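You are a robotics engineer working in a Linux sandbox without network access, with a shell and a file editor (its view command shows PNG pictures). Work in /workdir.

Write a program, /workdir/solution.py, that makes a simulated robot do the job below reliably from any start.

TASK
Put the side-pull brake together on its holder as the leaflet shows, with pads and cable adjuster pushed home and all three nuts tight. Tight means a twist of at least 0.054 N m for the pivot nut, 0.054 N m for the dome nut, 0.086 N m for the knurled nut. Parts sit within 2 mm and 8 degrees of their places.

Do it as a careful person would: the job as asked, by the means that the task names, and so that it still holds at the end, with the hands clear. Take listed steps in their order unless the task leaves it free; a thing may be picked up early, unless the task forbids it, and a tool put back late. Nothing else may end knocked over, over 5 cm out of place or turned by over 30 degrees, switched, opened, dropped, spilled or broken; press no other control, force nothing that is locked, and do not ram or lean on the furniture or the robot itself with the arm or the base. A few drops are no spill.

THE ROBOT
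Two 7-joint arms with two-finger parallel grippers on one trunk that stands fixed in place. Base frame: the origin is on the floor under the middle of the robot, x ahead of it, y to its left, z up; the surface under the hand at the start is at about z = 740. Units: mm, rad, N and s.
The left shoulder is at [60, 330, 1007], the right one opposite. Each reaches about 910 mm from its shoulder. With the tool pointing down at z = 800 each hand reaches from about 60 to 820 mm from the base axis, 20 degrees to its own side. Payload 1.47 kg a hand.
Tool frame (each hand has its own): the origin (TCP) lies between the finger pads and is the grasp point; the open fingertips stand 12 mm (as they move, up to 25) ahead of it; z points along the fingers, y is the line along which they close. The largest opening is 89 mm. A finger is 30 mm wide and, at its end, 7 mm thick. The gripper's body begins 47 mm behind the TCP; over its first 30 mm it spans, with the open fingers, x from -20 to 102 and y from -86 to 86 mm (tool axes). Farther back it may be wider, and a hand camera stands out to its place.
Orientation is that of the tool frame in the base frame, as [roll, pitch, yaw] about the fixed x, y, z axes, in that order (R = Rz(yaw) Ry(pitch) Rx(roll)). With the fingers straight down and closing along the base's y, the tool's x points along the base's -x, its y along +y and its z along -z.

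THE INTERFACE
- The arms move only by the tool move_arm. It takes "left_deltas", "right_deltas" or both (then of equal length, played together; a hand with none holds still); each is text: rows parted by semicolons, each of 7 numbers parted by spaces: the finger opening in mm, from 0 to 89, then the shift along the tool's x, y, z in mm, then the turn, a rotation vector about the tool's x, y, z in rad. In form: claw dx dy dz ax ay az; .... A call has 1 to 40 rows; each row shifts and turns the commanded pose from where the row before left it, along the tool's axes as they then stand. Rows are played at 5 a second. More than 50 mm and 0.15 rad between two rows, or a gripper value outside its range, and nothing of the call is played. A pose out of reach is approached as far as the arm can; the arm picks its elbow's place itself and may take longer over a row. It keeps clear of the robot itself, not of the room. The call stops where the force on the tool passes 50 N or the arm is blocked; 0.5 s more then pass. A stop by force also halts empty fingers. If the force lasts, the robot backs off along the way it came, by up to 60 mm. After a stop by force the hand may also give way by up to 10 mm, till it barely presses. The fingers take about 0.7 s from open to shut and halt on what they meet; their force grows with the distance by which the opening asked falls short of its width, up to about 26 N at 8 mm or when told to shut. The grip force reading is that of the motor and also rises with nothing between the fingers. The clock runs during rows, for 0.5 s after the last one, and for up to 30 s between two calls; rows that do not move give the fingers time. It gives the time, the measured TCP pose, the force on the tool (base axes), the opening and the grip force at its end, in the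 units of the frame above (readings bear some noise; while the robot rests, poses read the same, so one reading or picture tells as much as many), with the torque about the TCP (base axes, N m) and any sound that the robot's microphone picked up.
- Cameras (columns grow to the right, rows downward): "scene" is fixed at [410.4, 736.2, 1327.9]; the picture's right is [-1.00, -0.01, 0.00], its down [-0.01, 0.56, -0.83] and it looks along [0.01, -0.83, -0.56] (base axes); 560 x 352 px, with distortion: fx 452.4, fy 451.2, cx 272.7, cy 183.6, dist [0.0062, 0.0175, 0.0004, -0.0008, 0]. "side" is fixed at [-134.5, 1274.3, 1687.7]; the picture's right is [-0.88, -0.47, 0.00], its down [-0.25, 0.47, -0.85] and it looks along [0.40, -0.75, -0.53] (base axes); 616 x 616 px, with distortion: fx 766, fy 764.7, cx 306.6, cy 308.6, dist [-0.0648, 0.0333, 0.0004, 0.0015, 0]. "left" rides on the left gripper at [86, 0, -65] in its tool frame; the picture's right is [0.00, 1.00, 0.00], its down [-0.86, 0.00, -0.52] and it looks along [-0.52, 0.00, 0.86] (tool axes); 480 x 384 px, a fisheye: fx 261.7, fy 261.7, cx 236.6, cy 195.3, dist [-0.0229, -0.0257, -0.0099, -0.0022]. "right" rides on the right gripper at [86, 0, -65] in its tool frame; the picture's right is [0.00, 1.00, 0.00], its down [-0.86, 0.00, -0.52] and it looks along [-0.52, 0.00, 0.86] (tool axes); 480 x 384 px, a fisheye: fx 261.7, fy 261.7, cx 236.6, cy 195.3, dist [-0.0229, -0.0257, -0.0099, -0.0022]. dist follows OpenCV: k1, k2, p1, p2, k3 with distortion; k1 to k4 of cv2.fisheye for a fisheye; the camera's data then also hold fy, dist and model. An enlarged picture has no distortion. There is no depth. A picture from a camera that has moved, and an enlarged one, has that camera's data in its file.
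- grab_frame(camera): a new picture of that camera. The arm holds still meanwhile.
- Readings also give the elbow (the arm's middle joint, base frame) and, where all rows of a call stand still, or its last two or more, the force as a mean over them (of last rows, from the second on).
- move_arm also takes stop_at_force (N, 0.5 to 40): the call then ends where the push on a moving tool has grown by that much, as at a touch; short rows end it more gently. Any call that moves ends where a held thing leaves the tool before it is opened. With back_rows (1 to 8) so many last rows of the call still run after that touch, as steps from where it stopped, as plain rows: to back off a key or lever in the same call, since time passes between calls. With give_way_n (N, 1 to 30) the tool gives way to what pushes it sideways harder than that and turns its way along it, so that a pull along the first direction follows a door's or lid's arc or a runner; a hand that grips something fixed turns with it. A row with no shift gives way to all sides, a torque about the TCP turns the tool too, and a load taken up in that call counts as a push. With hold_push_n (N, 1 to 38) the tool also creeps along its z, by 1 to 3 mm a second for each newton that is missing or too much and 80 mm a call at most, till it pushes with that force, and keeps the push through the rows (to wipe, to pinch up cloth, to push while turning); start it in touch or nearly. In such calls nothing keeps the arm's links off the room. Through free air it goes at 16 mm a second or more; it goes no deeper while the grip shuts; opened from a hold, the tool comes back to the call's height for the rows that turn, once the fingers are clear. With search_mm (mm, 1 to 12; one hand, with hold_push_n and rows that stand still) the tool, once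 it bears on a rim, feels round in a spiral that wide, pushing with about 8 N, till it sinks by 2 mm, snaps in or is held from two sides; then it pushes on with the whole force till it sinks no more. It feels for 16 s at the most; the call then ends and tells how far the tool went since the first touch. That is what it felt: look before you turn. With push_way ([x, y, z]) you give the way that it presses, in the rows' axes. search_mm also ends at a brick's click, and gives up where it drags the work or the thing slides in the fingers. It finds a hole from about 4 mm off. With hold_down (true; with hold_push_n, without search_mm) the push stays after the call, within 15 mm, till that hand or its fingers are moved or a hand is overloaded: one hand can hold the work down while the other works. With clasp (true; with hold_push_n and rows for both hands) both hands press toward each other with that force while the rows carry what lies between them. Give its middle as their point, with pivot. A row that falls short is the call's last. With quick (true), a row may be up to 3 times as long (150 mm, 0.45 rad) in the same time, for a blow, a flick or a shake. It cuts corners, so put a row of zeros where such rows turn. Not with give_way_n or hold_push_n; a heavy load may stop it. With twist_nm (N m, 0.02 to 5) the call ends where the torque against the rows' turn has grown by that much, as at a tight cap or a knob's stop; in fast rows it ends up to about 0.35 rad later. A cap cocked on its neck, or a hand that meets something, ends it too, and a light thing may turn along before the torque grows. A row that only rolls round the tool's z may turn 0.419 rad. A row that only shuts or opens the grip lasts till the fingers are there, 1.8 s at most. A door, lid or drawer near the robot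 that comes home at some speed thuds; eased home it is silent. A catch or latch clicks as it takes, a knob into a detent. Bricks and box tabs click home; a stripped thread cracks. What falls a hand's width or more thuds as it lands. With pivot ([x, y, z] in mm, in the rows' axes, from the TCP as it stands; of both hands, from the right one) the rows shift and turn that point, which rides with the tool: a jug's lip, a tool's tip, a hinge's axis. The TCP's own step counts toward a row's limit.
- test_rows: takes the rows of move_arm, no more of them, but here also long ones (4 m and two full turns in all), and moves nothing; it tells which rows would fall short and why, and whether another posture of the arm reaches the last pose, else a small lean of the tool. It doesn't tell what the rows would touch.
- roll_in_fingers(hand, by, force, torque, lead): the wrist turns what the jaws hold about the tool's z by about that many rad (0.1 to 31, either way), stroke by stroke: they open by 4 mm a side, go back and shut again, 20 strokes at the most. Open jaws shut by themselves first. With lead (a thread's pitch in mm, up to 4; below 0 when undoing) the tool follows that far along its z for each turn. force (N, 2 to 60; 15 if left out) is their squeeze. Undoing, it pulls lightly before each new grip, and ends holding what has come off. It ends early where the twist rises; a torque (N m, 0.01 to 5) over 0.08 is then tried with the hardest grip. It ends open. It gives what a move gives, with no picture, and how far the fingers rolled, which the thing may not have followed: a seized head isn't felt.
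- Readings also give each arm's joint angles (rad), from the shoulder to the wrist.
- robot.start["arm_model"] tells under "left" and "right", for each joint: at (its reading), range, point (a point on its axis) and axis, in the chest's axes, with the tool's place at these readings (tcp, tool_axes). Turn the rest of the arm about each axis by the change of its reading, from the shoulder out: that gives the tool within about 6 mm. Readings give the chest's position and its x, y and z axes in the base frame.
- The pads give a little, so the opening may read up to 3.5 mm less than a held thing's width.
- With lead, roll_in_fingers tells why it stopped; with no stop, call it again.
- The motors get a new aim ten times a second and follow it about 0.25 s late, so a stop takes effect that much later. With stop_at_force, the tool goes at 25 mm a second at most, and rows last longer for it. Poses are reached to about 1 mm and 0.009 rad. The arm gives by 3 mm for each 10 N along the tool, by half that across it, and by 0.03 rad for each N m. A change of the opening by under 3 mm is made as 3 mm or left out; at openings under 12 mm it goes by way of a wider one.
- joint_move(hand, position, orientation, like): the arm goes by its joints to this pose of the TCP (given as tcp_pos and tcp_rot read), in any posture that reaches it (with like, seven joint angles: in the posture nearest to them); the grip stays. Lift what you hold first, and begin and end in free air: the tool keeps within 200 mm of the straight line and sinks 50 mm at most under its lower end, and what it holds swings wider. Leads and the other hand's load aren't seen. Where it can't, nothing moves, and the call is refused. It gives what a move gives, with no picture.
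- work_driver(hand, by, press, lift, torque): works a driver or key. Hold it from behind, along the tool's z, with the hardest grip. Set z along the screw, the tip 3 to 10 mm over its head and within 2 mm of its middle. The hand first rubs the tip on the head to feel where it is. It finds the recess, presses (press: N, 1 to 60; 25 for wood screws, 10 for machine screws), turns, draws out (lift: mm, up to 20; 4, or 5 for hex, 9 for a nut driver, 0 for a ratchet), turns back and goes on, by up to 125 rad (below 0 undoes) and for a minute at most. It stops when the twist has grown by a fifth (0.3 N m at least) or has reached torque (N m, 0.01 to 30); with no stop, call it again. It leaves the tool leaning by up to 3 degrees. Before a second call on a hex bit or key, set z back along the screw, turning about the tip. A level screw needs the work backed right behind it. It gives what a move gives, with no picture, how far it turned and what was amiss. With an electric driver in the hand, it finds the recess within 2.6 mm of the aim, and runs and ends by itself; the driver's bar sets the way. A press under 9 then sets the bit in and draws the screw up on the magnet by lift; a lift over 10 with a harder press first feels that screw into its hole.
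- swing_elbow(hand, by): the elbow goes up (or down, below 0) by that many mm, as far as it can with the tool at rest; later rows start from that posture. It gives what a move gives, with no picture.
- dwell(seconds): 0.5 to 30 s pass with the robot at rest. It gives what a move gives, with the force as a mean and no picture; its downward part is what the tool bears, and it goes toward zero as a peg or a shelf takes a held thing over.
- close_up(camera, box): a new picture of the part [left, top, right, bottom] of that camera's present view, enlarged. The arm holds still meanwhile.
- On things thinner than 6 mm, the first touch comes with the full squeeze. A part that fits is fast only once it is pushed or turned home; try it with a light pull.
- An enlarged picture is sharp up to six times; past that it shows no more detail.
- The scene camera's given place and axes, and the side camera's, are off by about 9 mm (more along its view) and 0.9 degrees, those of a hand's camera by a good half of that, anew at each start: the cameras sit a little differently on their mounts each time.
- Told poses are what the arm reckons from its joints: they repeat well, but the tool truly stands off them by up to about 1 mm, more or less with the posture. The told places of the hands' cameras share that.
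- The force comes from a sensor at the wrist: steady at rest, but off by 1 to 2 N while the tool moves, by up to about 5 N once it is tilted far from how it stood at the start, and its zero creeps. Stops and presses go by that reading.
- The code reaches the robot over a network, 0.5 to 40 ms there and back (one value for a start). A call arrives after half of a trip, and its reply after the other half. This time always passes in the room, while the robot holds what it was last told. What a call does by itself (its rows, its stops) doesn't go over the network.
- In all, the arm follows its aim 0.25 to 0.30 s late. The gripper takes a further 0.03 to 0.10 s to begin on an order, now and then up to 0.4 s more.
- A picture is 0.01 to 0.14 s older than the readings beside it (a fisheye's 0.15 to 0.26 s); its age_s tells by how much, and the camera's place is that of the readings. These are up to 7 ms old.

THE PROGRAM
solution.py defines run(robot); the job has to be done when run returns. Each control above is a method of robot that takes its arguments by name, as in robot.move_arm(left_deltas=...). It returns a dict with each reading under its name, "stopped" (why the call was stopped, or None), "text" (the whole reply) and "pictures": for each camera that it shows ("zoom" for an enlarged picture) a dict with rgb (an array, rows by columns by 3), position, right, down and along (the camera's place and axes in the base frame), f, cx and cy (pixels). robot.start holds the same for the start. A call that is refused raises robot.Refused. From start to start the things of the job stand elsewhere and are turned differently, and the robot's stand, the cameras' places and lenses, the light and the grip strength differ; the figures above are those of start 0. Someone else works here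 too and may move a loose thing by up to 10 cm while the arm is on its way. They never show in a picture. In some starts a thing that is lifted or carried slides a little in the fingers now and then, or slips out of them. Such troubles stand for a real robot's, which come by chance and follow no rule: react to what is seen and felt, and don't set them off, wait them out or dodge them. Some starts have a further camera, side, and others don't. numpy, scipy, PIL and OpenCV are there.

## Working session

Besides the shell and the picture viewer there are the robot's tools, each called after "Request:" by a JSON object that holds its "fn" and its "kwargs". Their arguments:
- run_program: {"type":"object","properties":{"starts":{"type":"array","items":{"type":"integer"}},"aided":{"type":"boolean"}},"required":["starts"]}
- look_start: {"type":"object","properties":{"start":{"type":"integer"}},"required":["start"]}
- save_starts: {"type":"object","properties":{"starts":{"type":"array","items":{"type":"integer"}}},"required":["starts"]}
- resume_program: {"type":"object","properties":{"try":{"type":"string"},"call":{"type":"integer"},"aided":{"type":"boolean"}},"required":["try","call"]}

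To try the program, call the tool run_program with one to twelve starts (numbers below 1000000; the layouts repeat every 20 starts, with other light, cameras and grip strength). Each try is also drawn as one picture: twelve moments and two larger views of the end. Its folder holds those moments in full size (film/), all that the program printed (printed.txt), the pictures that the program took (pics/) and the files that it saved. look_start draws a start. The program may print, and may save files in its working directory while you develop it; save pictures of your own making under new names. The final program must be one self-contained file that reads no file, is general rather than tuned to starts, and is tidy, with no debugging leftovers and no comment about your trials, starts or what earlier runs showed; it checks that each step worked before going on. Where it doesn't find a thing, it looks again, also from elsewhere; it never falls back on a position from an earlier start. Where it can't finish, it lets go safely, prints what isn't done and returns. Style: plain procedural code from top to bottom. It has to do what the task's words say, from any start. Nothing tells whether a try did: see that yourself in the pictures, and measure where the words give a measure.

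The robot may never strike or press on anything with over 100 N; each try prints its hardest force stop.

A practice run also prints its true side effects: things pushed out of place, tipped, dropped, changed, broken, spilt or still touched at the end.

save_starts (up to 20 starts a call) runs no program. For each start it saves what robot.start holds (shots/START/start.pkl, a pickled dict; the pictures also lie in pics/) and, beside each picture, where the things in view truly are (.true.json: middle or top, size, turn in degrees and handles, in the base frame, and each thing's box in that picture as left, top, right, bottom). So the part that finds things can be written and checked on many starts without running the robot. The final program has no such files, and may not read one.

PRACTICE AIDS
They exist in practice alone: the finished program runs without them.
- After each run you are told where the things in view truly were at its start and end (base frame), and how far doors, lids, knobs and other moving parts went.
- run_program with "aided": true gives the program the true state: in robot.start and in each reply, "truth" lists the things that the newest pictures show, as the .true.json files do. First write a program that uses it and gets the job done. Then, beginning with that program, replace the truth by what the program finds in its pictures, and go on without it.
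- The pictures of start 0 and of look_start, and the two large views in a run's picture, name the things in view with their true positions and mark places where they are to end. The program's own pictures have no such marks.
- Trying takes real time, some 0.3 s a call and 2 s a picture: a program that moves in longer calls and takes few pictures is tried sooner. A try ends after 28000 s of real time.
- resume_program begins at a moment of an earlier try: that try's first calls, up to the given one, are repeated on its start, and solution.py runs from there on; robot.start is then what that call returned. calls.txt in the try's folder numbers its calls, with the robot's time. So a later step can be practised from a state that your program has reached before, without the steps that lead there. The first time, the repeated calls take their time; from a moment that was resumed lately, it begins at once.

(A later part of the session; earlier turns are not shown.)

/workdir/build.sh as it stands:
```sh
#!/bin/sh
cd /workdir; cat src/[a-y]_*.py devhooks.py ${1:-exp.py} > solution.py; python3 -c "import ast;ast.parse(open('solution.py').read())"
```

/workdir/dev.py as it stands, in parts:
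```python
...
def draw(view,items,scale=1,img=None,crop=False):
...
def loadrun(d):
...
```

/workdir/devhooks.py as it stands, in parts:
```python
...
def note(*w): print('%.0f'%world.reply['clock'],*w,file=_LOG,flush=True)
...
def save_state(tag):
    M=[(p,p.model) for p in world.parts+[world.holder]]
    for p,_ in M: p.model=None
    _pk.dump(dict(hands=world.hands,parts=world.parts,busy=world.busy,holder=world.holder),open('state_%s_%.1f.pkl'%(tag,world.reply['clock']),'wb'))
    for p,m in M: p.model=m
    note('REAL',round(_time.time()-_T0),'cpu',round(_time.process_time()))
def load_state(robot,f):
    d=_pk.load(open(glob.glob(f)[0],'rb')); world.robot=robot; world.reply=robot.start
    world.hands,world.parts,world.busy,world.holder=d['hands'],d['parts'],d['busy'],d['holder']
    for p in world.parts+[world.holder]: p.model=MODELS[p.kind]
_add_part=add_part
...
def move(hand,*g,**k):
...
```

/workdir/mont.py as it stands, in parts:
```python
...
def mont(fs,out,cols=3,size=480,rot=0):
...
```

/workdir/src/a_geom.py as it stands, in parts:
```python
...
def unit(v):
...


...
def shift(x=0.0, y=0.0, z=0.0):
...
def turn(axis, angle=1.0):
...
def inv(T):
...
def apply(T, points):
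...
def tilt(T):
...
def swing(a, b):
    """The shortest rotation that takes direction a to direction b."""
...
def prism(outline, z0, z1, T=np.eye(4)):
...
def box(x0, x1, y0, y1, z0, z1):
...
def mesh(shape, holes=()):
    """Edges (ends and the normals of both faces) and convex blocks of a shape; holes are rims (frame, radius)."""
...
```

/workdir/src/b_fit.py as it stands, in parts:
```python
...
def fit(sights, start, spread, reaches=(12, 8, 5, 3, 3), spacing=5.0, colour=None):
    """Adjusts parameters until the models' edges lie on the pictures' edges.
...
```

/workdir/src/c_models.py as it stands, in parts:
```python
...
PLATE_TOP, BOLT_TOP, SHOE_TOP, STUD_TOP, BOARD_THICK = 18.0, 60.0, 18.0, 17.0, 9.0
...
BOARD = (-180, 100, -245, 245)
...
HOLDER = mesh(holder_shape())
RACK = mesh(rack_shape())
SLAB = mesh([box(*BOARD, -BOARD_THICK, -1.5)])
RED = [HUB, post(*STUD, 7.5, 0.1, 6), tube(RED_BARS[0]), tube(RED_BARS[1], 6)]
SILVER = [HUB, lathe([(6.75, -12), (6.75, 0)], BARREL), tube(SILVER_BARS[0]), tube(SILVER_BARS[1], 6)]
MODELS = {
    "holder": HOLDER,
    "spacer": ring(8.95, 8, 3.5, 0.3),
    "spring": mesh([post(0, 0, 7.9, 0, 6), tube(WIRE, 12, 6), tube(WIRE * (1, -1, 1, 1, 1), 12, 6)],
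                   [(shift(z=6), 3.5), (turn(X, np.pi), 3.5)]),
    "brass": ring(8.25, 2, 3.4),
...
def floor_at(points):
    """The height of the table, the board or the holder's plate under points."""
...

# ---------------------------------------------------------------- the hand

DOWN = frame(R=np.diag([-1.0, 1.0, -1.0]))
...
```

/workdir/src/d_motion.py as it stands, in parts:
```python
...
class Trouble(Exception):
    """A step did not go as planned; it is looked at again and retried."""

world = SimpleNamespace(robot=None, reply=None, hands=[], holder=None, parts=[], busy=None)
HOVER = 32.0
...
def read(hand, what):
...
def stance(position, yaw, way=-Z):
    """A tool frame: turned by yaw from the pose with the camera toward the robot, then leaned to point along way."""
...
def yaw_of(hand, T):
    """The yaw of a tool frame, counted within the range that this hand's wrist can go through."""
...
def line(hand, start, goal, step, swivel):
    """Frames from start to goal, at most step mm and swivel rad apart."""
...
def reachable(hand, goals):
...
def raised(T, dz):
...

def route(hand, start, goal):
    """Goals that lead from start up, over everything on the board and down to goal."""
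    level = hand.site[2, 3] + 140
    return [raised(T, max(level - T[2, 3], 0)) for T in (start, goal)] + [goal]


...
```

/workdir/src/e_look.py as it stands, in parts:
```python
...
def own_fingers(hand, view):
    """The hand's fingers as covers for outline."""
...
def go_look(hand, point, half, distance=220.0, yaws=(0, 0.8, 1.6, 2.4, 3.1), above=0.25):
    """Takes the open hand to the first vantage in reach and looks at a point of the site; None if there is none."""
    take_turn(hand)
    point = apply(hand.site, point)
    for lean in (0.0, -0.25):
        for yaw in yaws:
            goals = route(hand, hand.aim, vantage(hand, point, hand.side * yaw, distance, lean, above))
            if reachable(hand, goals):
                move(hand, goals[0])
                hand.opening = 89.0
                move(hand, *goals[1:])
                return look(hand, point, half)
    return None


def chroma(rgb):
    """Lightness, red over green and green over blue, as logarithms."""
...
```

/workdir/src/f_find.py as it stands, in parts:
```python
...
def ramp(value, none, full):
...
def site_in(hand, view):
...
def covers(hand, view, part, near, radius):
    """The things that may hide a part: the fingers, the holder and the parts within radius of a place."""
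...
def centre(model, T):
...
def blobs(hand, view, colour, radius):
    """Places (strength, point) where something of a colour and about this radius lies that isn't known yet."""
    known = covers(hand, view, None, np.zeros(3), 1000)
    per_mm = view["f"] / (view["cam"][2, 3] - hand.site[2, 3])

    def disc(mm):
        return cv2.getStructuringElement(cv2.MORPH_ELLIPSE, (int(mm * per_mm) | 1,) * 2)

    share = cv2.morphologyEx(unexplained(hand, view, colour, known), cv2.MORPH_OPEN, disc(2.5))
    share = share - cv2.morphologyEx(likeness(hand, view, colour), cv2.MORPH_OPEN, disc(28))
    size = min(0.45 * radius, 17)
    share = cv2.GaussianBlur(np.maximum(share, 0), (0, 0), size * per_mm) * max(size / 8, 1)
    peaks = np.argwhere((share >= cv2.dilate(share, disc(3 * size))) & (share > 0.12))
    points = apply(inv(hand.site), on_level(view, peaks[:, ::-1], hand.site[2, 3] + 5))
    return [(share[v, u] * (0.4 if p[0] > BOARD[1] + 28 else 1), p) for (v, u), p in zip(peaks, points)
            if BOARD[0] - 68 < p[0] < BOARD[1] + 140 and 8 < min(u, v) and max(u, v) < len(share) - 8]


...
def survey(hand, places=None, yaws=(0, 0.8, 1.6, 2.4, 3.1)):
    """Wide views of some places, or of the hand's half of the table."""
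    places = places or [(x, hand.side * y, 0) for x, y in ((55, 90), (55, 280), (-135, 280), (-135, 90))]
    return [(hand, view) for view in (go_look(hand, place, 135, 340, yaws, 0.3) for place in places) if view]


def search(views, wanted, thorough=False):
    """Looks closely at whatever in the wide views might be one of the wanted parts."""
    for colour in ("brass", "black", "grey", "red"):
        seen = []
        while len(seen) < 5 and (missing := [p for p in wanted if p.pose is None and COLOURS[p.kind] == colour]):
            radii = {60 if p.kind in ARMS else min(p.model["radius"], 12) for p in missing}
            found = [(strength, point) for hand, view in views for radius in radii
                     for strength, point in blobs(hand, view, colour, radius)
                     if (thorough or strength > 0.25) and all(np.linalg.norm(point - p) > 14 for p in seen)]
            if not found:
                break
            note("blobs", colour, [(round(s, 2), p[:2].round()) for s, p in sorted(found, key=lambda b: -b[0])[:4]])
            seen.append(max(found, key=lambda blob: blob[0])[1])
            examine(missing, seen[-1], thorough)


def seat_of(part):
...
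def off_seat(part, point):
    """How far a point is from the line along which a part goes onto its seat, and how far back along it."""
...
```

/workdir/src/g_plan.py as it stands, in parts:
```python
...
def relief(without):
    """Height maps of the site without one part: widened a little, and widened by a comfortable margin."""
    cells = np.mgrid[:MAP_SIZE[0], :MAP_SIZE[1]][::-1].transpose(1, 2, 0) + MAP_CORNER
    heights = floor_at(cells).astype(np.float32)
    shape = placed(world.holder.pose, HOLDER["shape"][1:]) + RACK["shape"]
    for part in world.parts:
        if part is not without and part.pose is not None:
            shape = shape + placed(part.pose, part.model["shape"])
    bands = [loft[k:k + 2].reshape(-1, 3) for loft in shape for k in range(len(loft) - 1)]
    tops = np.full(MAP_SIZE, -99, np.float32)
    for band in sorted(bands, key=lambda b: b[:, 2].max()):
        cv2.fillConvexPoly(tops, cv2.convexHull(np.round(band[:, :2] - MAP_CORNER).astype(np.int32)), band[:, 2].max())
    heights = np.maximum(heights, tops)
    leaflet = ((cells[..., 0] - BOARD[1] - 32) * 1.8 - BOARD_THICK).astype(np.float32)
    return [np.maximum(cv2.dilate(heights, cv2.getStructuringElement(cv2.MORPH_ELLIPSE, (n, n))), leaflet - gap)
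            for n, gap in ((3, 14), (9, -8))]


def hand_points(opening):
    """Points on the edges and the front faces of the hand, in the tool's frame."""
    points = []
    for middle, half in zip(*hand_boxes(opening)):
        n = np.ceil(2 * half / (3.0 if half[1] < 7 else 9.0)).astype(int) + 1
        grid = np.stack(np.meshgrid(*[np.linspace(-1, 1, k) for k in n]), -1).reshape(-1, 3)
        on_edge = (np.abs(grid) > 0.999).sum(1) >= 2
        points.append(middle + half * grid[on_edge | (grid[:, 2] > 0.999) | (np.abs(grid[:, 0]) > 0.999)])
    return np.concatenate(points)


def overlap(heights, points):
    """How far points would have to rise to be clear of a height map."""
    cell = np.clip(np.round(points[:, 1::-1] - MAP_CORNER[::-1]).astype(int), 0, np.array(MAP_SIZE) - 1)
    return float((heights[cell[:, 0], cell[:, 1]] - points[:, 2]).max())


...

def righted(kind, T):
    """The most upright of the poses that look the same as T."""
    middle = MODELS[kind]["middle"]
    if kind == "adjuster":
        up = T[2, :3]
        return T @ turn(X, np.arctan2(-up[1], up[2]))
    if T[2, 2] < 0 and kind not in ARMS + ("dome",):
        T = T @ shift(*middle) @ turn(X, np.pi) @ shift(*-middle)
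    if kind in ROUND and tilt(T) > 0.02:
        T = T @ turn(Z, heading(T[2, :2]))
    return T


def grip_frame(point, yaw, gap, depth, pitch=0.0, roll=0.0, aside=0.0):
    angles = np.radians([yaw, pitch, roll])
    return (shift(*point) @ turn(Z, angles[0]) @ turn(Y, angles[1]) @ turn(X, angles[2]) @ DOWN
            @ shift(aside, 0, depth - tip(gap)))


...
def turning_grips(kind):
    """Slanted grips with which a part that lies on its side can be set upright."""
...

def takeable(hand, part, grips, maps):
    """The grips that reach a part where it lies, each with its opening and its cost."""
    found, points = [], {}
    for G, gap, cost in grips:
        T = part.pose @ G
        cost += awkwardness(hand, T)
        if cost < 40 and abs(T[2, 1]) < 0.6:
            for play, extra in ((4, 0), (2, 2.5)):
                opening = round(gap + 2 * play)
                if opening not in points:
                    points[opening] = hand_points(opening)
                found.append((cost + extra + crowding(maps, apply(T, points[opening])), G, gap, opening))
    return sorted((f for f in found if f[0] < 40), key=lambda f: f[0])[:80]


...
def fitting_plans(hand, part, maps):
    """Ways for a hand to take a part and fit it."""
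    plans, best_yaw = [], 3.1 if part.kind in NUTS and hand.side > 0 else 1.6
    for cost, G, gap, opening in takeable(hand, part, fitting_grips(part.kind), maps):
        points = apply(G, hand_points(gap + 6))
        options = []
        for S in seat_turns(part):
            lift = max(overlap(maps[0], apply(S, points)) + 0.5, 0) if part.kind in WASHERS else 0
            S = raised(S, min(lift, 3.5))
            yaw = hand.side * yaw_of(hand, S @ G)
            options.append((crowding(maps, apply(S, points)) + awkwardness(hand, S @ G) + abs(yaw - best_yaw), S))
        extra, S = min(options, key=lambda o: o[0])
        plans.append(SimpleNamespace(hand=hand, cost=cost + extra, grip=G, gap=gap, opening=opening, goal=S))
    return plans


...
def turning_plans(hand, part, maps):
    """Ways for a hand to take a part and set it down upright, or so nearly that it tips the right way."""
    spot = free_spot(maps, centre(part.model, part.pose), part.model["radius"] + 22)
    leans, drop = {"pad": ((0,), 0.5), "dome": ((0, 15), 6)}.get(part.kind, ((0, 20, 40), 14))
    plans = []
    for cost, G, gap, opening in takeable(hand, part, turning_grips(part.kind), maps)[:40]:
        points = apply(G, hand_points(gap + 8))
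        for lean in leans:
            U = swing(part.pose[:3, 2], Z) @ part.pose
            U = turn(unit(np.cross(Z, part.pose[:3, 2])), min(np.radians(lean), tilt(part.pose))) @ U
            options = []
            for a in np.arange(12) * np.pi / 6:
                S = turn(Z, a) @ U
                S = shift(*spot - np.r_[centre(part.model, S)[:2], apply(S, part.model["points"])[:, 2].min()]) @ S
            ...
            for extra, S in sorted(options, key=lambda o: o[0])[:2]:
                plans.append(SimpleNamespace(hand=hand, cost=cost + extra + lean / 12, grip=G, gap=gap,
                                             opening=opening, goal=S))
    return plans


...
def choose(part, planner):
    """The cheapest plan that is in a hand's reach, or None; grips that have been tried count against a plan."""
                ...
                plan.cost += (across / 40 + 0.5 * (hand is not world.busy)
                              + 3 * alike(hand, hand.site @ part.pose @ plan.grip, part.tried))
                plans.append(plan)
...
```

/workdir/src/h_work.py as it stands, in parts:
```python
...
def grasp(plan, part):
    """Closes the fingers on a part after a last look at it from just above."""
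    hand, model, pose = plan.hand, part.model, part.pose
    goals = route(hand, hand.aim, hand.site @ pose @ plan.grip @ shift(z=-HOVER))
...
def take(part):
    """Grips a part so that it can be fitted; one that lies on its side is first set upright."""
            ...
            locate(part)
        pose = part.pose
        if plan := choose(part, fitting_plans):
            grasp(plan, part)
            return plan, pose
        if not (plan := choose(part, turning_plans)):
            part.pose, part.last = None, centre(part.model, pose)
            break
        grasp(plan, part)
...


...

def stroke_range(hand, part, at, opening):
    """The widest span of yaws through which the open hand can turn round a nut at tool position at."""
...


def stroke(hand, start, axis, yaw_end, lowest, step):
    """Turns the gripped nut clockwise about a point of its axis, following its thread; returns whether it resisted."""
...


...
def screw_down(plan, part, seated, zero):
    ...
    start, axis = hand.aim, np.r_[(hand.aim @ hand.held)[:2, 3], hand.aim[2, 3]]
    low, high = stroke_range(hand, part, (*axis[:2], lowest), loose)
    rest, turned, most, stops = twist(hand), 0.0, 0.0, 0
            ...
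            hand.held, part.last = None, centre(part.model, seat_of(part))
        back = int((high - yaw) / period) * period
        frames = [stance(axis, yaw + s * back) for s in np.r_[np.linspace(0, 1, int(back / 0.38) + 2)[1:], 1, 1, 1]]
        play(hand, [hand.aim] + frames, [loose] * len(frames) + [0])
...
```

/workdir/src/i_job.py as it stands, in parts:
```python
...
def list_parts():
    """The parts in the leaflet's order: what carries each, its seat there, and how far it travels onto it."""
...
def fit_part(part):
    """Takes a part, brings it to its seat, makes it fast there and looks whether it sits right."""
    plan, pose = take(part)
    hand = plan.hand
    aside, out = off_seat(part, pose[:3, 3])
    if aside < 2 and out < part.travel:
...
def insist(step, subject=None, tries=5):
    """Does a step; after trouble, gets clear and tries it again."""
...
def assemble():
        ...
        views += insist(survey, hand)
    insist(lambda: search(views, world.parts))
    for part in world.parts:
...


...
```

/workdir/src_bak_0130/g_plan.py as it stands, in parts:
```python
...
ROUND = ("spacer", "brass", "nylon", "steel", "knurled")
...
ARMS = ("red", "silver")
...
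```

View /workdir/pics/a.png

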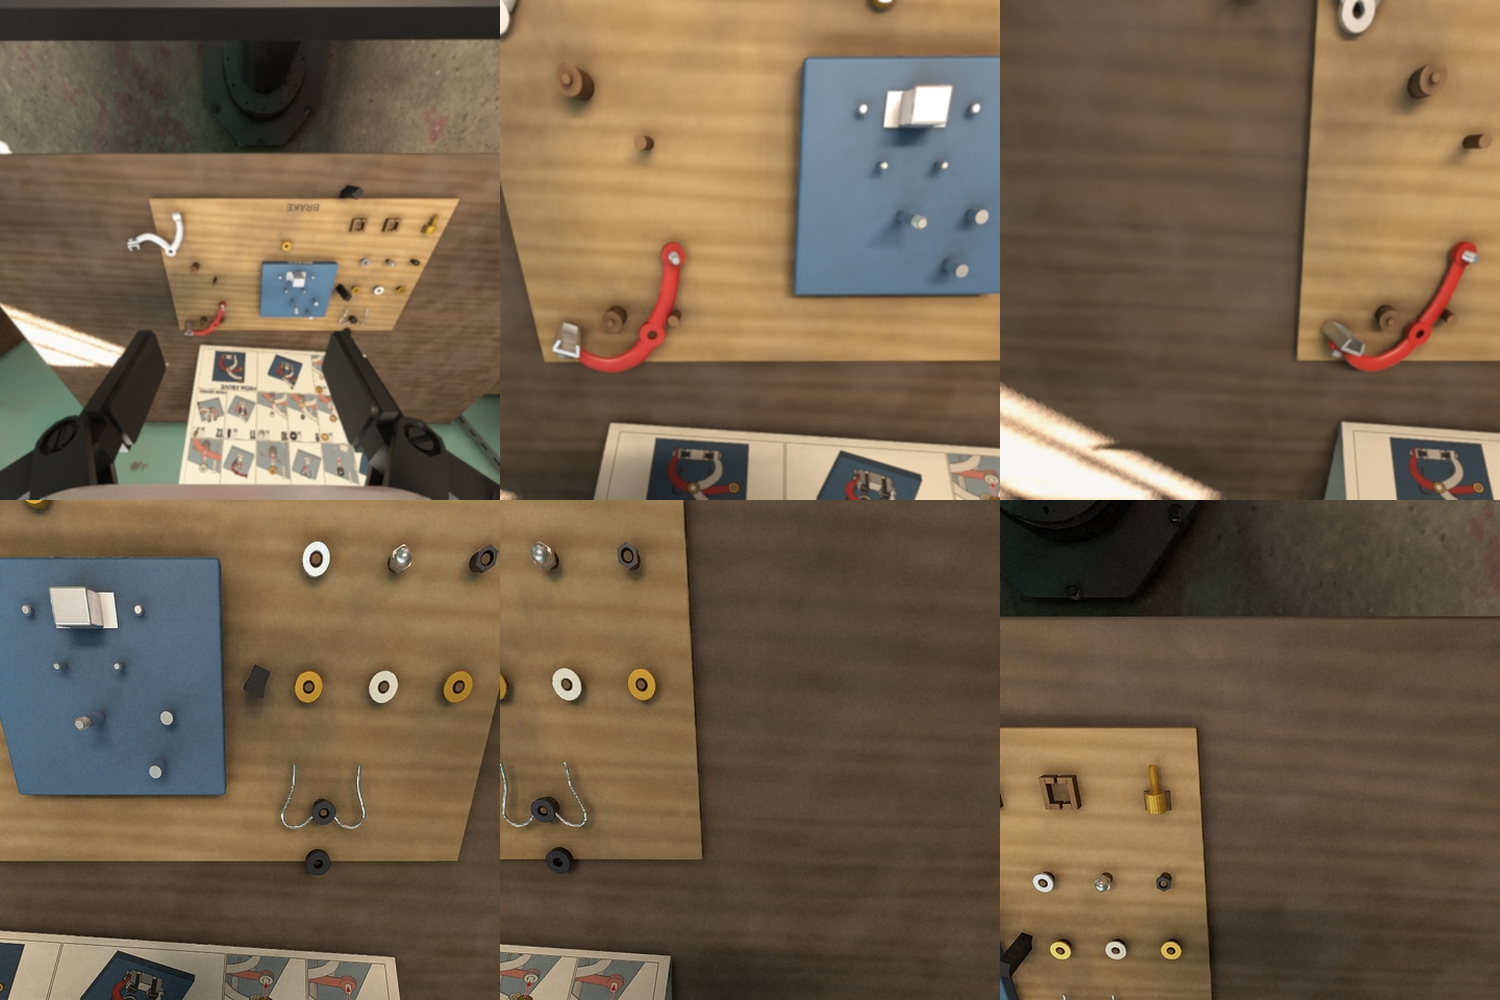

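```bash
cd /workdir && python3 - <<'E'
import re
def sub(f,a,b,n=1):
    s=open(f).read(); assert s.count(a)>=1,(f,a); open(f,'w').write(s.replace(a,b) if n==0 else s.replace(a,b,n))
sub('src/c_models.py','''SLAB = mesh([box(*BOARD, -BOARD_THICK, -1.5)])
''','''SLAB = mesh([box(*BOARD, -BOARD_THICK, -1.5)])
LEAFLET = mesh([prism([(0, 0), (193, 0), (147, 265)], -210, 210, turn(X, np.pi / 2))])
''')
sub('src/c_models.py','''# ---------------------------------------------------------------- the hand
''','''def leaflet_at(points, margin):
    """The height of the leaflet's stand, grown by a margin, under points; till it is seen it counts as endless."""
    T = shift(BOARD[1] + 32) if world.leaflet is None else world.leaflet
    x, y = np.moveaxis((points[..., :2] - T[:2, 3]) @ T[:2, :2], -1, 0)
    within = (np.abs(y) < 214 + margin) | (world.leaflet is None)
    return np.where(within, np.minimum((x + margin) * 1.8, 265 + margin), -90) - BOARD_THICK


# ---------------------------------------------------------------- the hand
''')
s=open('src/g_plan.py').read()
i=s.index('def hand_points'); j=s.index('def overlap')
hp=s[i:j]; s=s[:i]+s[j:]
s=s.replace('''    leaflet = ((cells[..., 0] - BOARD[1] - 32) * 1.8 - BOARD_THICK).astype(np.float32)
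    return [np.maximum(cv2.dilate(heights, cv2.getStructuringElement(cv2.MORPH_ELLIPSE, (n, n))), leaflet - gap)
            for n, gap in ((3, 14), (9, -8))]
''','''    return [np.maximum(cv2.dilate(heights, cv2.getStructuringElement(cv2.MORPH_ELLIPSE, (n, n))),
                       leaflet_at(cells, margin)) for n, margin in ((3, 2), (9, 12))]
''')
open('src/g_plan.py','w').write(s)
open('src/c_models.py','a').write('\n\n'+hp.rstrip()+'\n\n\nOPEN_HAND = hand_points(89)\n')
sub('src/d_motion.py','holder=None, parts=[]','holder=None, leaflet=None, parts=[]')
sub('src/d_motion.py','''def route(hand, start, goal):
    """Goals that lead from start up, over everything on the board and down to goal."""
    level = hand.site[2, 3] + 140
    return [raised(T, max(level - T[2, 3], 0)) for T in (start, goal)] + [goal]
''','''def clear_of_leaflet(hand, T):
    points = apply(inv(hand.site) @ T, OPEN_HAND)
    return (points[:, 2] > leaflet_at(points, 12)).all()


def route(hand, start, goal):
    """Goals that lead from start up, over everything on the table and down to goal."""
    for level in hand.site[2, 3] + np.array([140, 220, 300]):
        ends = [raised(T, max(level - T[2, 3], 0)) for T in (start, goal)]
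        if all(clear_of_leaflet(hand, T) for T in line(hand, *ends, 40, 0.3)):
            break
    return ends + [goal]
''')
sub('src/e_look.py','''            if reachable(hand, goals):
                move(hand, goals[0])''','''            if clear_of_leaflet(hand, goals[-1]) and reachable(hand, goals):
                move(hand, goals[0])''')
sub('src/f_find.py','((55, 90), (55, 280), (-135, 280), (-135, 90))','((75, 90), (75, 280), (-125, 280), (-125, 90))')
sub('src/f_find.py','''def search(views, wanted''','''def find_leaflet(views):
    """Notes where the leaflet stands, from the edges of its bright face."""
    def sights(q):
        T = shift(q[0], q[1], -BOARD_THICK) @ turn(Z, q[2])
        return [(view, LEAFLET, site_in(hand, view) @ T, own_fingers(hand, view)) for hand, view in views]

    for hand, view in views:
        view["bright"] = ramp(chroma(view["rgb"])[..., 0] - hand.board[0], -0.6, 0.1).astype(np.float32)
    rough = [fit(sights, (x, y, 0), (20, 20, 0.1), (60, 40, 25, 12), 16, "bright")
             for x in (145, 175) for y in range(-120, 121, 40)]
    q = max(rough, key=lambda t: t[1])[0]
    q, quality = fit(sights, q, (5, 5, 0.02), (12, 8, 5, 3), 8)
    note("leaflet", q.round(2), round(quality, 2), [round(r[1], 2) for r in rough])
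    if quality > 0.5:
        world.leaflet = shift(q[0], q[1], -BOARD_THICK) @ turn(Z, q[2])


def search(views, wanted''')
sub('src/i_job.py','''    insist(lambda: search(views''','''    find_leaflet(views)
    insist(lambda: search(views''')
sub('devhooks.py',"busy=world.busy,holder=world.holder)","busy=world.busy,holder=world.holder,leaflet=world.leaflet)")
sub('devhooks.py',"    for p in world.parts+[world.holder]: p.model=MODELS[p.kind]","    world.leaflet=d.get('leaflet')\n    for p in world.parts+[world.holder]: p.model=MODELS[p.kind]")
E
cat > t13.py <<'E'
exec(open('dev.py').read())
import time
ims=[]
for d in ('010_start0','010_start11','010_start3','013_start2'):
    V,E=loadrun('runs/'+d)
    print([(v['n'],v.get('tag'),v['hand'][0]) for v in V][:45])
    idx=[9,10,11,12]+([38,39,40,41] if d.startswith('013') else [i for i,v in enumerate(V) if v.get('tag')==V[9].get('tag') and v['hand']!=V[9]['hand']][:4])
    W=[(SimpleNamespace(name=V[i]['hand'],site=V[i]['site'],mount=V[i]['mount'],board=V[i]['board']),V[i]) for i in idx]
    world.leaflet=None; t=time.time(); find_leaflet(W); print(d,idx,time.time()-t)
    if world.leaflet is not None:
        for k in (0,1,4,5): h,v=W[k]; ims.append(draw(v,[(LEAFLET,site_in(h,v)@world.leaflet,own_fingers(h,v))]))
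mont(ims,'pics/a.png',4,380)
E
python3 t13.py
```

```text
[(0, 'cal', 'r'), (1, 'cal', 'r'), (2, 'cal', 'r'), (3, 'cal', 'r'), (4, 'cal', 'r'), (5, 'cal', 'r'), (6, 'cal', 'r'), (7, 'cal', 'r'), (8, 'cal', 'r'), (9, 'survey', 'r'), (10, 'survey', 'r'), (11, 'survey', 'r'), (12, 'survey', 'r'), (13, ('red brake arm', [573.0, -228.0, 752.0], 42.0, 8), 'r'), (14, ('red brake arm', [573.0, -228.0, 752.0], 42.0, 8), 'r'), (15, ('silver brake arm', [426.0, -145.0, 765.0], -99.0, 1), 'r'), (16, ('silver brake arm', [426.0, -145.0, 765.0], -99.0, 1), 'r'), (17, ('brake pad', [332.0, -48.0, 761.0], 128.0, 0), 'r'), (18, ('brake pad', [332.0, -48.0, 761.0], 128.0, 0), 'r'), (19, 'touch', 'r'), (20, 'touch', 'r'), (21, 'cal', 'l'), (22, 'cal', 'l'), (23, 'cal', 'l'), (24, 'cal', 'l'), (25, 'cal', 'l'), (26, 'cal', 'l'), (27, 'cal', 'l'), (28, 'cal', 'l'), (29, 'cal', 'l'), (30, 'survey', 'l'), (31, 'survey', 'l'), (32, 'survey', 'l'), (33, 'survey', 'l'), (34, ('pivot spacer', [577.0, 272.0, 753.0], 47.0, 0), 'l'), (35, ('pivot spacer', [577.0, 272.0, 753.0], 47.0, 0), 'l'), (36, ('brake pad', [437.0, 95.0, 770.0], 28.0, 0), 'l'), (37, ('brake pad', [437.0, 95.0, 770.0], 28.0, 0), 'l'), (38, ('knurled nut', [398.0, 82.0, 753.0], -174.0, 0), 'l'), (39, ('knurled nut', [398.0, 82.0, 753.0], -174.0, 0), 'l'), (40, 'touch', 'l'), (41, 'touch', 'l')]Traceback (most recent call last):
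  File "/workdir/t13.py", line 8, in <module>
    W=[(SimpleNamespace(name=V[i]['hand'],site=V[i]['site'],mount=V[i]['mount'],board=V[i]['board']),V[i]) for i in idx]
                                                                                      ~~~~^^^^^^^^^
KeyError: 'board'
```

```bash
cd /workdir && python3 - <<'E'
s=open('t13.py').read()
s=s.replace("    print([(v['n'],v.get('tag'),v['hand'][0]) for v in V][:45])\n","").replace("board=V[i]['board']","board=V[i].get('board',np.median(chroma(V[idx[idx.index(i)//4*4]]['rgb']).reshape(-1,3),0))")
open('t13.py','w').write(s)
E
python3 t13.py
```

```text
leaflet [162.7   52.96  -0.13] 0.78 [0.44, 0.48, 0.47, 0.77, 0.76, 0.76, 0.59, 0.44, 0.47, 0.47, 0.78, 0.76, 0.75, 0.63]
010_start0 [9, 10, 11, 12, 30, 31, 32, 33] 0.4092695713043213
leaflet [167.44 -12.31   0.1 ] 0.85 [0.54, 0.64, 0.76, 0.76, 0.77, 0.6, 0.6, 0.56, 0.63, 0.75, 0.76, 0.77, 0.6, 0.6]
010_start11 [9, 10, 11, 12, 30, 31, 32, 33] 0.5211434364318848
leaflet [167.41  64.97   0.03] 0.74 [0.32, 0.41, 0.43, 0.49, 0.66, 0.66, 0.56, 0.34, 0.41, 0.44, 0.48, 0.66, 0.66, 0.56]
010_start3 [9, 10, 11, 12, 32, 33, 34, 35] 0.39949512481689453
leaflet [173.03   4.85  -0.08] 0.72 [0.47, 0.49, 0.66, 0.65, 0.66, 0.46, 0.47, 0.44, 0.48, 0.68, 0.66, 0.65, 0.47, 0.46]
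013_start2 [9, 10, 11, 12, 38, 39, 40, 41] 0.37619733810424805
```

View /workdir/pics/a.png

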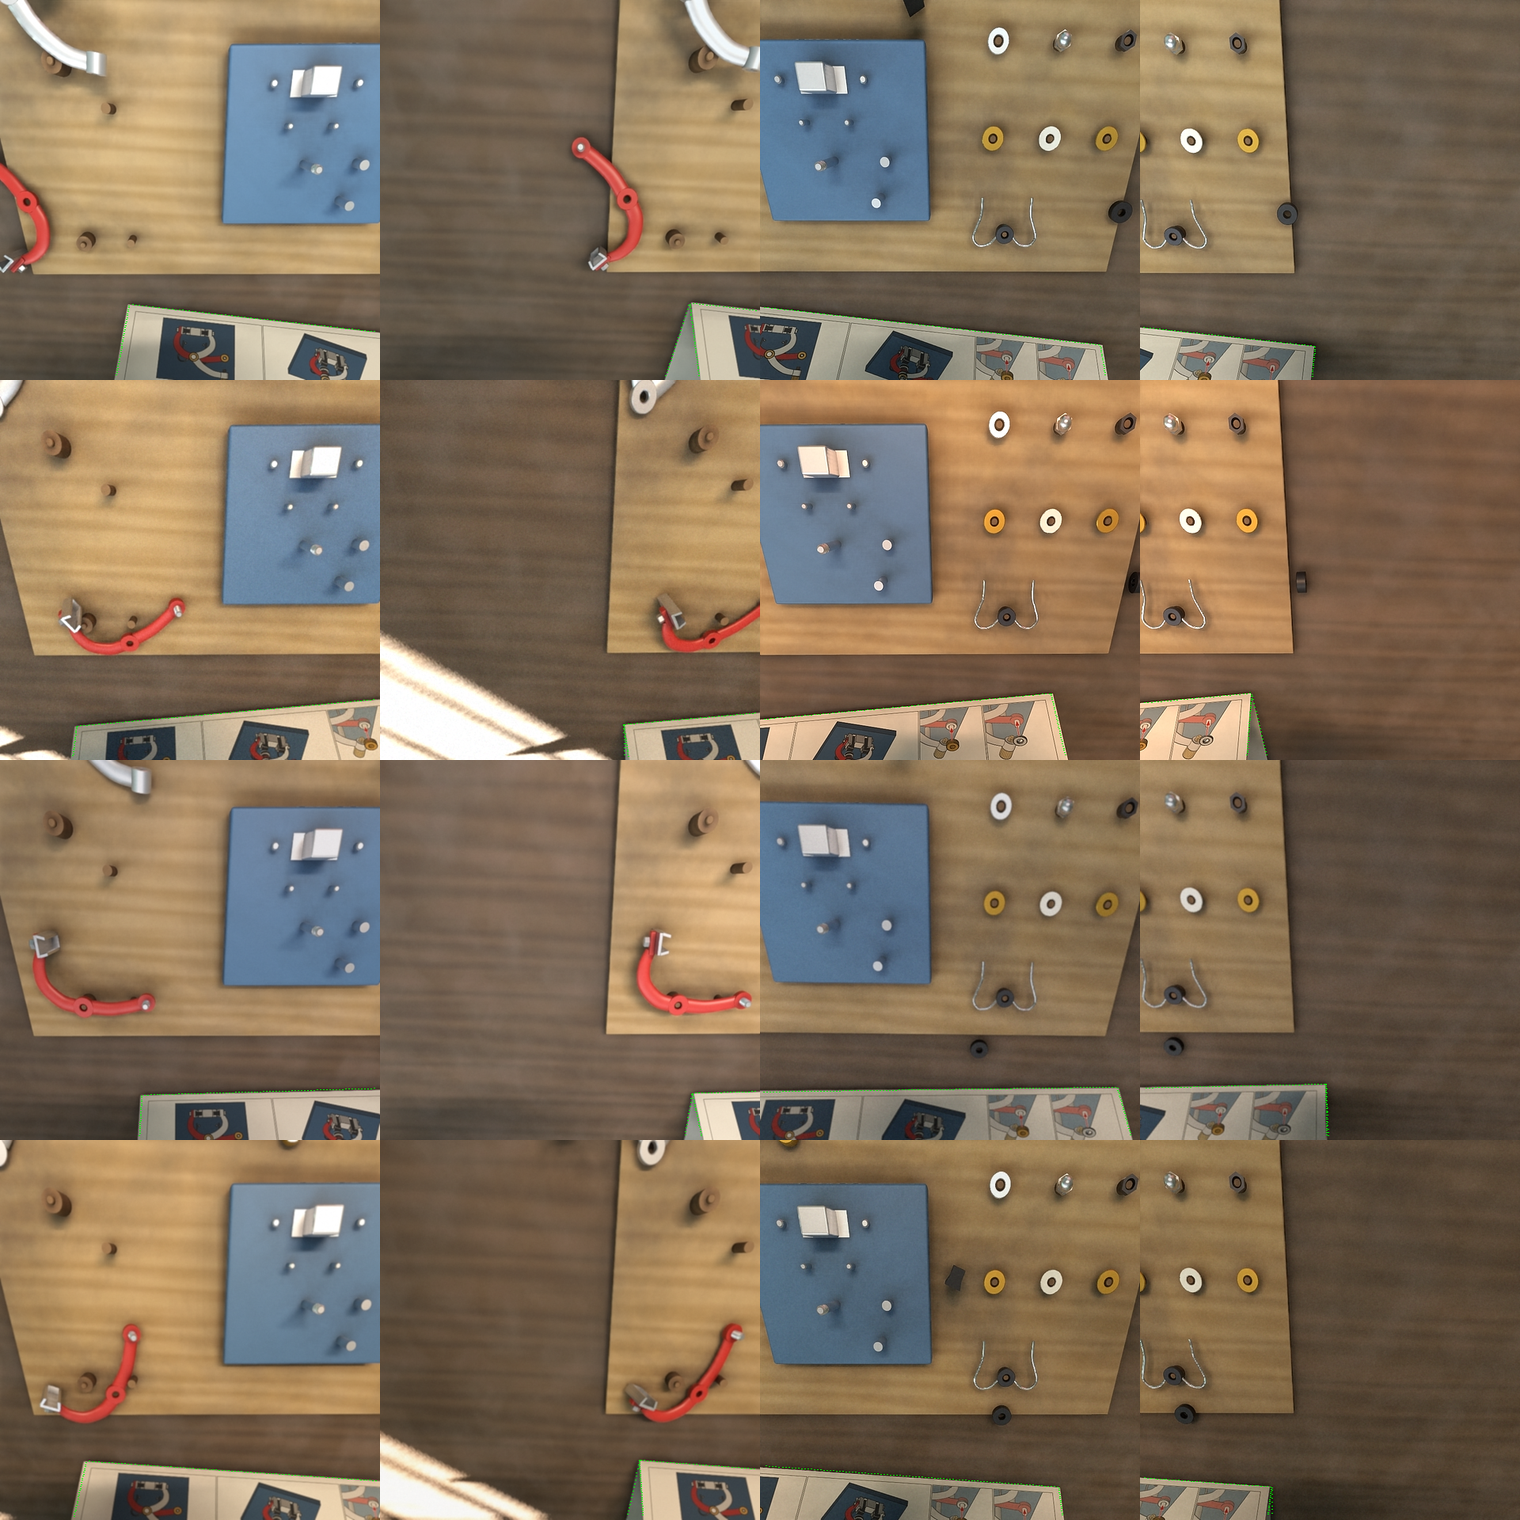

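```bash
cd /workdir && python3 - <<'E'
def sub(f,a,b,n=1):
    s=open(f).read(); assert s.count(a)>=1,(f,a); open(f,'w').write(s.replace(a,b) if n==0 else s.replace(a,b,n))
sub('src/f_find.py','''    known = covers(hand, view, None, np.zeros(3), 1000)
''','''    known = covers(hand, view, None, np.zeros(3), 1000)
    if world.leaflet is not None:
        known.append((LEAFLET, site_in(hand, view) @ world.leaflet))
''')
sub('src/f_find.py','(0.4 if p[0] > BOARD[1] + 28 else 1)','(0.4 if leaflet_at(p, 4) > -BOARD_THICK else 1)')
f='src/g_plan.py'
sub(f,'''def righted(kind, T):
    """The most upright of the poses that look the same as T."""
    middle = MODELS[kind]["middle"]
''','''def flipped(kind, T):
    middle = MODELS[kind]["middle"]
    return T @ shift(*middle) @ turn(X, np.pi) @ shift(*-middle)


def righted(kind, T):
    """The most upright of the poses that look the same as T."""
''')
sub(f,"        T = T @ shift(*middle) @ turn(X, np.pi) @ shift(*-middle)\n","        T = flipped(kind, T)\n")
sub(f,'''def grip_frame(''','''def twins(kind, T):
    """Poses that look the same as T and give other slanted grips."""
    if kind in ROUND and tilt(T) < 0.1:
        return [T @ turn(Z, a) for a in np.arange(4) * np.pi / 4]
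    return [T, flipped(kind, T)] if tilt(T) > 0.6 and kind not in ARMS + ("dome", "adjuster") else [T]


def grip_frame(''')
sub(f,'''def takeable(hand, part, grips, maps):
    """The grips that reach a part where it lies, each with its opening and its cost."""
    found, points = [], {}
    for G, gap, cost in grips:
        T = part.pose @ G
''','''def takeable(hand, pose, grips, maps):
    """The grips that reach a part at this pose, each with its opening and its cost."""
    found, points = [], {}
    for G, gap, cost in grips:
        T = pose @ G
''')
sub(f,"takeable(hand, part, fitting_grips","takeable(hand, part.pose, fitting_grips")
sub(f,"plans.append(SimpleNamespace(hand=hand, cost=cost + extra, grip=G, gap=gap, opening=opening, goal=S))",
 "plans.append(SimpleNamespace(hand=hand, cost=cost + extra, pose=part.pose, grip=G, gap=gap, opening=opening,\n                                     goal=S))")
sub(f,'''    plans = []
    for cost, G, gap, opening in takeable(hand, part, turning_grips(part.kind), maps)[:40]:
        points = apply(G, hand_points(gap + 8))
        for lean in leans:
            U = swing(part.pose[:3, 2], Z) @ part.pose
            U = turn(unit(np.cross(Z, part.pose[:3, 2])), min(np.radians(lean), tilt(part.pose))) @ U
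''','''    plans, grips = [], turning_grips(part.kind)
    for pose, (cost, G, gap, opening) in [(pose, way) for pose in twins(part.kind, part.pose)
                                          for way in takeable(hand, pose, grips, maps)[:30]]:
        points = apply(G, hand_points(gap + 8))
        for lean in leans:
            U = swing(pose[:3, 2], Z) @ pose
            U = turn(unit(np.cross(Z, pose[:3, 2])), min(np.radians(lean), tilt(pose))) @ U
''')
sub(f,"cost=cost + extra + lean / 12, grip=G, gap=gap,","cost=cost + extra + lean / 12, pose=pose, grip=G, gap=gap,")
sub(f,"hand.site @ part.pose @ plan.grip","hand.site @ plan.pose @ plan.grip",0)
f='src/h_work.py'
sub(f,"hand, model, pose = plan.hand, part.model, part.pose","hand, model, pose = plan.hand, part.model, plan.pose")
sub(f,'''        pose = part.pose
        if plan := choose(part, fitting_plans):
            grasp(plan, part)
            return plan, pose
        if not (plan := choose(part, turning_plans)):
            part.pose, part.last = None, centre(part.model, pose)
''','''        if plan := choose(part, fitting_plans):
            grasp(plan, part)
            return plan
        if not (plan := choose(part, turning_plans)):
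            part.pose, part.last = None, centre(part.model, part.pose)
''')
sub(f,"stroke_range(hand, part, (*axis[:2], lowest), loose)","stroke_range(hand, part, (*axis[:2], lowest), loose - 3)")
sub('src/i_job.py','''    plan, pose = take(part)
    hand = plan.hand
    aside, out = off_seat(part, pose[:3, 3])''','''    plan = take(part)
    hand = plan.hand
    aside, out = off_seat(part, plan.pose[:3, 3])''')
E
cat > t10.py <<'E'
exec(open('dev.py').read())
import time
world.holder = SimpleNamespace(name="holder", kind="holder", model=HOLDER, carrier=None, pose=np.eye(4), fitted=True)
world.parts=list_parts(); P=world.parts
H=[SimpleNamespace(name=n,side=s,site=shift(534,30,749),aim=stance((400,0,900),0)) for n,s in (('right',-1),('left',1))]; world.hands=H; world.busy=H[1]
reachable=lambda *a:True; take_turn=lambda h:None
world.leaflet=shift(150,0,-9)
for p in P[:12]: p.pose=seat_of(p); p.fitted=True
P[13].pose=shift(-105,-20,0)
for p in P[12:]:
    t=time.time(); plan=choose(p,fitting_plans); print(time.time()-t); p.pose=seat_of(p)
hand=plan.hand; T=hand.site@plan.goal@plan.grip; hand.aim=T
print(stroke_range(hand,P[13],T[:3,3],17))
heights=relief(P[13])[0]
print([float(round(overlap(heights,apply(inv(hand.site)@stance(T[:3,3],y),hand_points(17))),1)) for y in np.arange(.1,4.7,.1)])
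def at(kind,x,y,R):
    m=MODELS[kind]; T=shift(*(np.r_[x,y,0]-centre(m,R)))@R; p=apply(T,m['points']); return raised(T,-(p[:,2]-floor_at(p)).min())
r=np.radians
C=[('L7',0,108,145,turn(Y,r(90))),('L12',0,108,23,turn(Y,r(90))),('L11',0,33,256,turn(X,r(90))),('L5',0,36,250,turn(X,r(-52))),('L17',0,106,219,turn(Y,r(44))),
('L3',0,117,121,np.eye(4)),('L6',0,111,168,np.eye(4)),('L13',0,188,242,np.eye(4)),('L14',0,74,264,np.eye(4))]
for yaw in (-110,-73,-20,17):
  for R in (turn(X,r(90))@turn(Z,-.115),turn(Y,r(90))): C.append(('pad%d'%yaw,9,-210 if yaw in (-110,-20) else -202,165,turn(Z,r(yaw))@R))
C+=[('dome',8,-110,0,turn(X,1.57)),('nut',7,-110,0,turn(X,1.57)),('brass',2,-110,0,np.eye(4)),('brass table',2,-220,0,np.eye(4)),('adj',11,-110,0,turn(Z,1)),('red',3,0,-140,turn(X,np.pi-.2)),('kn',13,-110,0,turn(X,1.57))]
for name,k,x,y,R in C:
    for i,p in enumerate(P): p.pose=p.home; p.fitted=False; p.tried=[]
    for p in P[:k]: p.pose=seat_of(p); p.fitted=True
    p=P[k]; p.pose=righted(p.kind,at(p.kind,x,y,R)); t=time.time(); print('==',name)
    plan=choose(p,fitting_plans) or choose(p,turning_plans); print('   %.1fs'%(time.time()-t), plan and round(np.degrees(tilt(plan.goal))))
E
python3 t10.py
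```

```text
PLAN fitting_plans cable washer left 1.0 23 [ 0.   0.  22.3] yaws 3.14 1.32 leans [0. 0.] z 42.5 unreachable 0
1.973597764968872
PLAN fitting_plans knurled nut left 0.5 24 [ 0.   0.  26.8] yaws 0.26 2.63 leans [0. 0.] z 42.0 unreachable 0
0.5831177234649658
range 0.1 4.6 0
(np.float64(0.1), np.float64(4.6))
[-2.2, -2.2, -2.2, -2.2, -2.2, -2.2, -2.2, -2.2, -4.2, -2.2, -2.2, -2.2, -4.2, -2.2, -2.2, -2.2, -2.2, -4.2, -2.2, -2.2, -4.2, -4.2, -2.2, -4.5, -2.2, -2.2, -2.2, -2.2, -2.2, -2.2, -2.2, -2.2, -2.2, -2.2, -2.2, -2.2, -2.2, -2.2, -4.5, -2.2, -2.2, -2.2, -2.2, -2.2, -4.2, -2.2]
== L7
no plan fitting_plans 0 0
PLAN turning_plans pivot spacer left 7.7 26 [23.4 -0.   9.7] yaws 3.14 1.57 leans [45.  5.] z 5.6 unreachable 0
   2.1s 40
== L12
no plan fitting_plans 0 0
PLAN turning_plans pivot spacer left 7.6 26 [23.4 -0.   9.7] yaws 3.14 0.52 leans [45.  5.] z 5.6 unreachable 0
   1.9s 40
== L11
no plan fitting_plans 0 0
PLAN turning_plans pivot spacer left 7.2 26 [20.2 -0.  12.9] yaws 1.57 0.52 leans [45.  5.] z 5.6 unreachable 0
   1.8s 40
== L5
PLAN fitting_plans pivot spacer left 8.7 26 [ 6.  -0.  26.1] yaws 1.57 1.57 leans [52.  0.] z 18.0 unreachable 0
   0.2s 0
== L17
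no plan fitting_plans 0 0
PLAN turning_plans pivot spacer left 6.2 26 [ 5.7 -0.  27.4] yaws 0.0 0.52 leans [ 1. 25.] z 3.0 unreachable 0
   1.7s 20
== L3
PLAN fitting_plans pivot spacer left 3.1 26 [ 6.   0.  26.1] yaws 0.0 1.57 leans [0. 0.] z 18.0 unreachable 0
   0.4s 0
== L6
PLAN fitting_plans pivot spacer left 4.0 26 [11.   0.  26.1] yaws 0.0 1.57 leans [0. 0.] z 18.0 unreachable 0
   0.2s 0
== L13
PLAN fitting_plans pivot spacer left 13.1 26 [-5.5  9.5 26.1] yaws 5.24 1.57 leans [0. 0.] z 18.0 unreachable 0
   0.2s 0
== L14
PLAN fitting_plans pivot spacer left 2.5 26 [ 1.6  5.8 26.1] yaws 1.31 1.57 leans [0. 0.] z 18.0 unreachable 0
   0.9s 0
== pad-110
no plan fitting_plans 0 0
PLAN turning_plans red arm's pad left 8.1 21 [ -0.  -24.9  32. ] yaws 2.82 2.91 leans [31. 60.] z 0.0 unreachable 0
   1.0s 0
== pad-110
no plan fitting_plans 0 0
PLAN turning_plans red arm's pad right 13.8 20 [-22.9   0.   31.9] yaws -1.92 -2.44 leans [30. 60.] z 0.0 unreachable 0
   1.0s 0
== pad-73
no plan fitting_plans 0 0
PLAN turning_plans red arm's pad left 11.5 21 [ -0.  -24.1  31.5] yaws 3.47 2.51 leans [31. 60.] z 0.0 unreachable 0
   0.9s 0
== pad-73
no plan fitting_plans 0 0
PLAN turning_plans red arm's pad left 8.5 20 [-22.1   0.   38.4] yaws 1.87 0.3 leans [45. 45.] z 0.0 unreachable 0
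   0.9s 0
== pad-20
no plan fitting_plans 0 0
PLAN turning_plans red arm's pad right 13.5 21 [ -0.  -24.9  32. ] yaws -1.89 -2.85 leans [31. 60.] z 0.0 unreachable 0
   1.0s 0
== pad-20
no plan fitting_plans 0 0
PLAN turning_plans red arm's pad left 8.4 20 [-22.9   0.   31.9] yaws 2.79 2.79 leans [30. 60.] z 0.0 unreachable 0
   1.0s 0
== pad17
no plan fitting_plans 0 0
PLAN turning_plans red arm's pad left 8.3 21 [ -0.  -24.1  38.4] yaws 1.92 0.41 leans [45. 45.] z 0.0 unreachable 0
   0.9s 0
== pad17
no plan fitting_plans 0 0
PLAN turning_plans red arm's pad left 12.4 20 [-22.9   0.   31.9] yaws 3.44 2.91 leans [30. 60.] z 0.0 unreachable 0
   0.9s 0
== dome
no plan fitting_plans 0 0
no plan turning_plans 0 0
   0.9s None
== nut
no plan fitting_plans 0 0
PLAN turning_plans pivot nut left 16.2 20 [ 0. 24.  9.] yaws 1.57 2.62 leans [15. 65.] z 3.2 unreachable 0
   2.1s 40
== brass
PLAN fitting_plans first brass washer left 4.3 25 [ 0.   0.  24.6] yaws 3.14 1.57 leans [0. 0.] z 32.0 unreachable 0
   1.7s 0
== brass table
PLAN fitting_plans first brass washer left 4.3 25 [ 0.   0.  24.6] yaws 3.14 1.57 leans [0. 0.] z 32.0 unreachable 0
   1.7s 0
== adj
no plan fitting_plans 0 0
PLAN turning_plans cable adjuster right 7.4 21 [ 0.8  0.  23.4] yaws -2.14 -2.67 leans [45. 45.] z 6.5 unreachable 0
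   1.0s 0
== red
no plan fitting_plans 0 0
PLAN turning_plans red arm right 18.0 21 [-0.3 50.9  5.4] yaws -1.62 -0.5 leans [64. 65.] z 31.6 unreachable 0
   1.2s 40
== kn
no plan fitting_plans 0 0
PLAN turning_plans knurled nut left 17.0 20 [23.1  0.  10.7] yaws 1.57 2.62 leans [15. 65.] z 4.7 unreachable 0
   0.7s 40
```

```bash
cd /workdir && python3 - <<'E'
def sub(f,a,b,n=1):
    s=open(f).read(); assert s.count(a)>=1,(f,a); open(f,'w').write(s.replace(a,b) if n==0 else s.replace(a,b,n))
f='src/h_work.py'
s=open(f).read()
i=s.index('def stroke_range'); j=s.index('def stroke(')
s=s[:i]+'''def wrist_range(hand):
    """The yaws through which the hand can turn where it stands."""
    here, now = hand.aim[:3, 3], yaw_of(hand, hand.aim)
    low, high = (next((yaw for yaw in np.linspace(far, now, 7) if reachable(hand, [stance(here, yaw + spare)])), now)
                 for far, spare in zip(sorted((0.1 * hand.side, 4.6 * hand.side)), (-0.2, 0.15)))
    note("range", round(low, 1), round(high, 1))
    if high - low < 1.4:
        raise Trouble("the wrist has no room to turn")
    return np.arange(low, high + 0.01, 0.1)


def clear_span(hand, heights, at, yaws, opening):
    """The widest span of the yaws through which the open hand at a position clears a height map."""
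    points = hand_points(opening)
    clash = np.maximum([overlap(heights, apply(inv(hand.site) @ stance(at, yaw), points)) for yaw in yaws], 0)
    i, j = min(((i, j) for i in range(len(yaws)) for j in range(i + 11, len(yaws))),
               key=lambda s: 30 * clash[s[0]:s[1] + 1].max() + s[0] - s[1])
    return yaws[i], yaws[j]


'''+s[j:]
s=s.replace('''    low, high = stroke_range(hand, part, (*axis[:2], lowest), loose - 3)
''','''    heights, yaws = relief(part)[0], wrist_range(hand)
    low = clear_span(hand, heights, axis, yaws, plan.gap)[0]
''')
s=s.replace('''        back = int((high - yaw) / period) * period
''','''        low, high = clear_span(hand, heights, axis, yaws, loose - 1)
        back = np.floor((high - yaw) / period) * period
''').replace("int(back / 0.38)","int(abs(back) / 0.38)")
open(f,'w').write(s)
s=open('t10.py').read()
i=s.index('print(stroke_range'); j=s.index('def at(')
open('t14.py','w').write(s[:i]+'''heights=relief(P[13])[0]; yaws=wrist_range(hand)
for o in (18,19,20):
  for dz in (0,2,4): print(o,dz,np.round(clear_span(hand,heights,T[:3,3]+Z*dz,yaws,o),1))
  print(np.array([overlap(heights,apply(inv(hand.site)@stance(T[:3,3],y),hand_points(o))) for y in yaws]).round(0))
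''')
open('t10.py','w').write(s[:i]+s[j:])
E
python3 t14.py
```

```text
PLAN fitting_plans cable washer left 1.0 23 [ 0.   0.  22.3] yaws 3.14 1.32 leans [0. 0.] z 42.5 unreachable 0
2.0793049335479736
PLAN fitting_plans knurled nut left 0.5 24 [ 0.   0.  26.8] yaws 0.26 2.63 leans [0. 0.] z 42.0 unreachable 0
0.6064035892486572
range 0.1 4.6
18 0 [0.5 4.6]
18 2 [0.5 4.6]
18 4 [0.1 4.6]
[-2.  4.  4.  4. -2. -4. -4. -4. -4. -4. -4. -4. -4. -4. -4. -4. -4. -4. -4. -5. -5. -4. -4. -4. -2. -2. -2. -2. -4. -2. -2. -2. -2. -5. -2. -2. -4. -2. -4.
 -4. -4. -4. -4. -4. -4. -4.]
19 0 [1.  2.1]
19 2 [1.  2.1]
19 4 [0.1 4.6]
[  3.   4.   4.   4.  -4.  -4.  -4.   3.   3.  -4.  -4.  -4.  -4.  -4.  -5.  -4.  -5. -10.  -4.  -5.  -5.   3.   3.   3.  -4.  -4.  -4.  -4.  -4.  -4.  -4.
  -5.   4.   4.   4.  -4.  -4.  -4.   3.   3.  -4.  -4.  -4.  -4.  -4.  -5.]
20 0 [0.1 4.6]
20 2 [0.1 4.6]
20 4 [0.1 4.6]
[ -5.   4.   4.  -5.  -4.  -4.  -4.   3.   3.  -4.  -4.  -4.  -4.  -4.  -5.  -5. -10. -10.   4.   4.  -5.   3.   3.  -4.  -4.  -4.  -4.  -4.  -4.  -4.  -4.
   3.   4.   4.   4.   4.  -4.  -4.   3.   3.  -4.  -4.  -4.  -4.  -4.  -5.]
```

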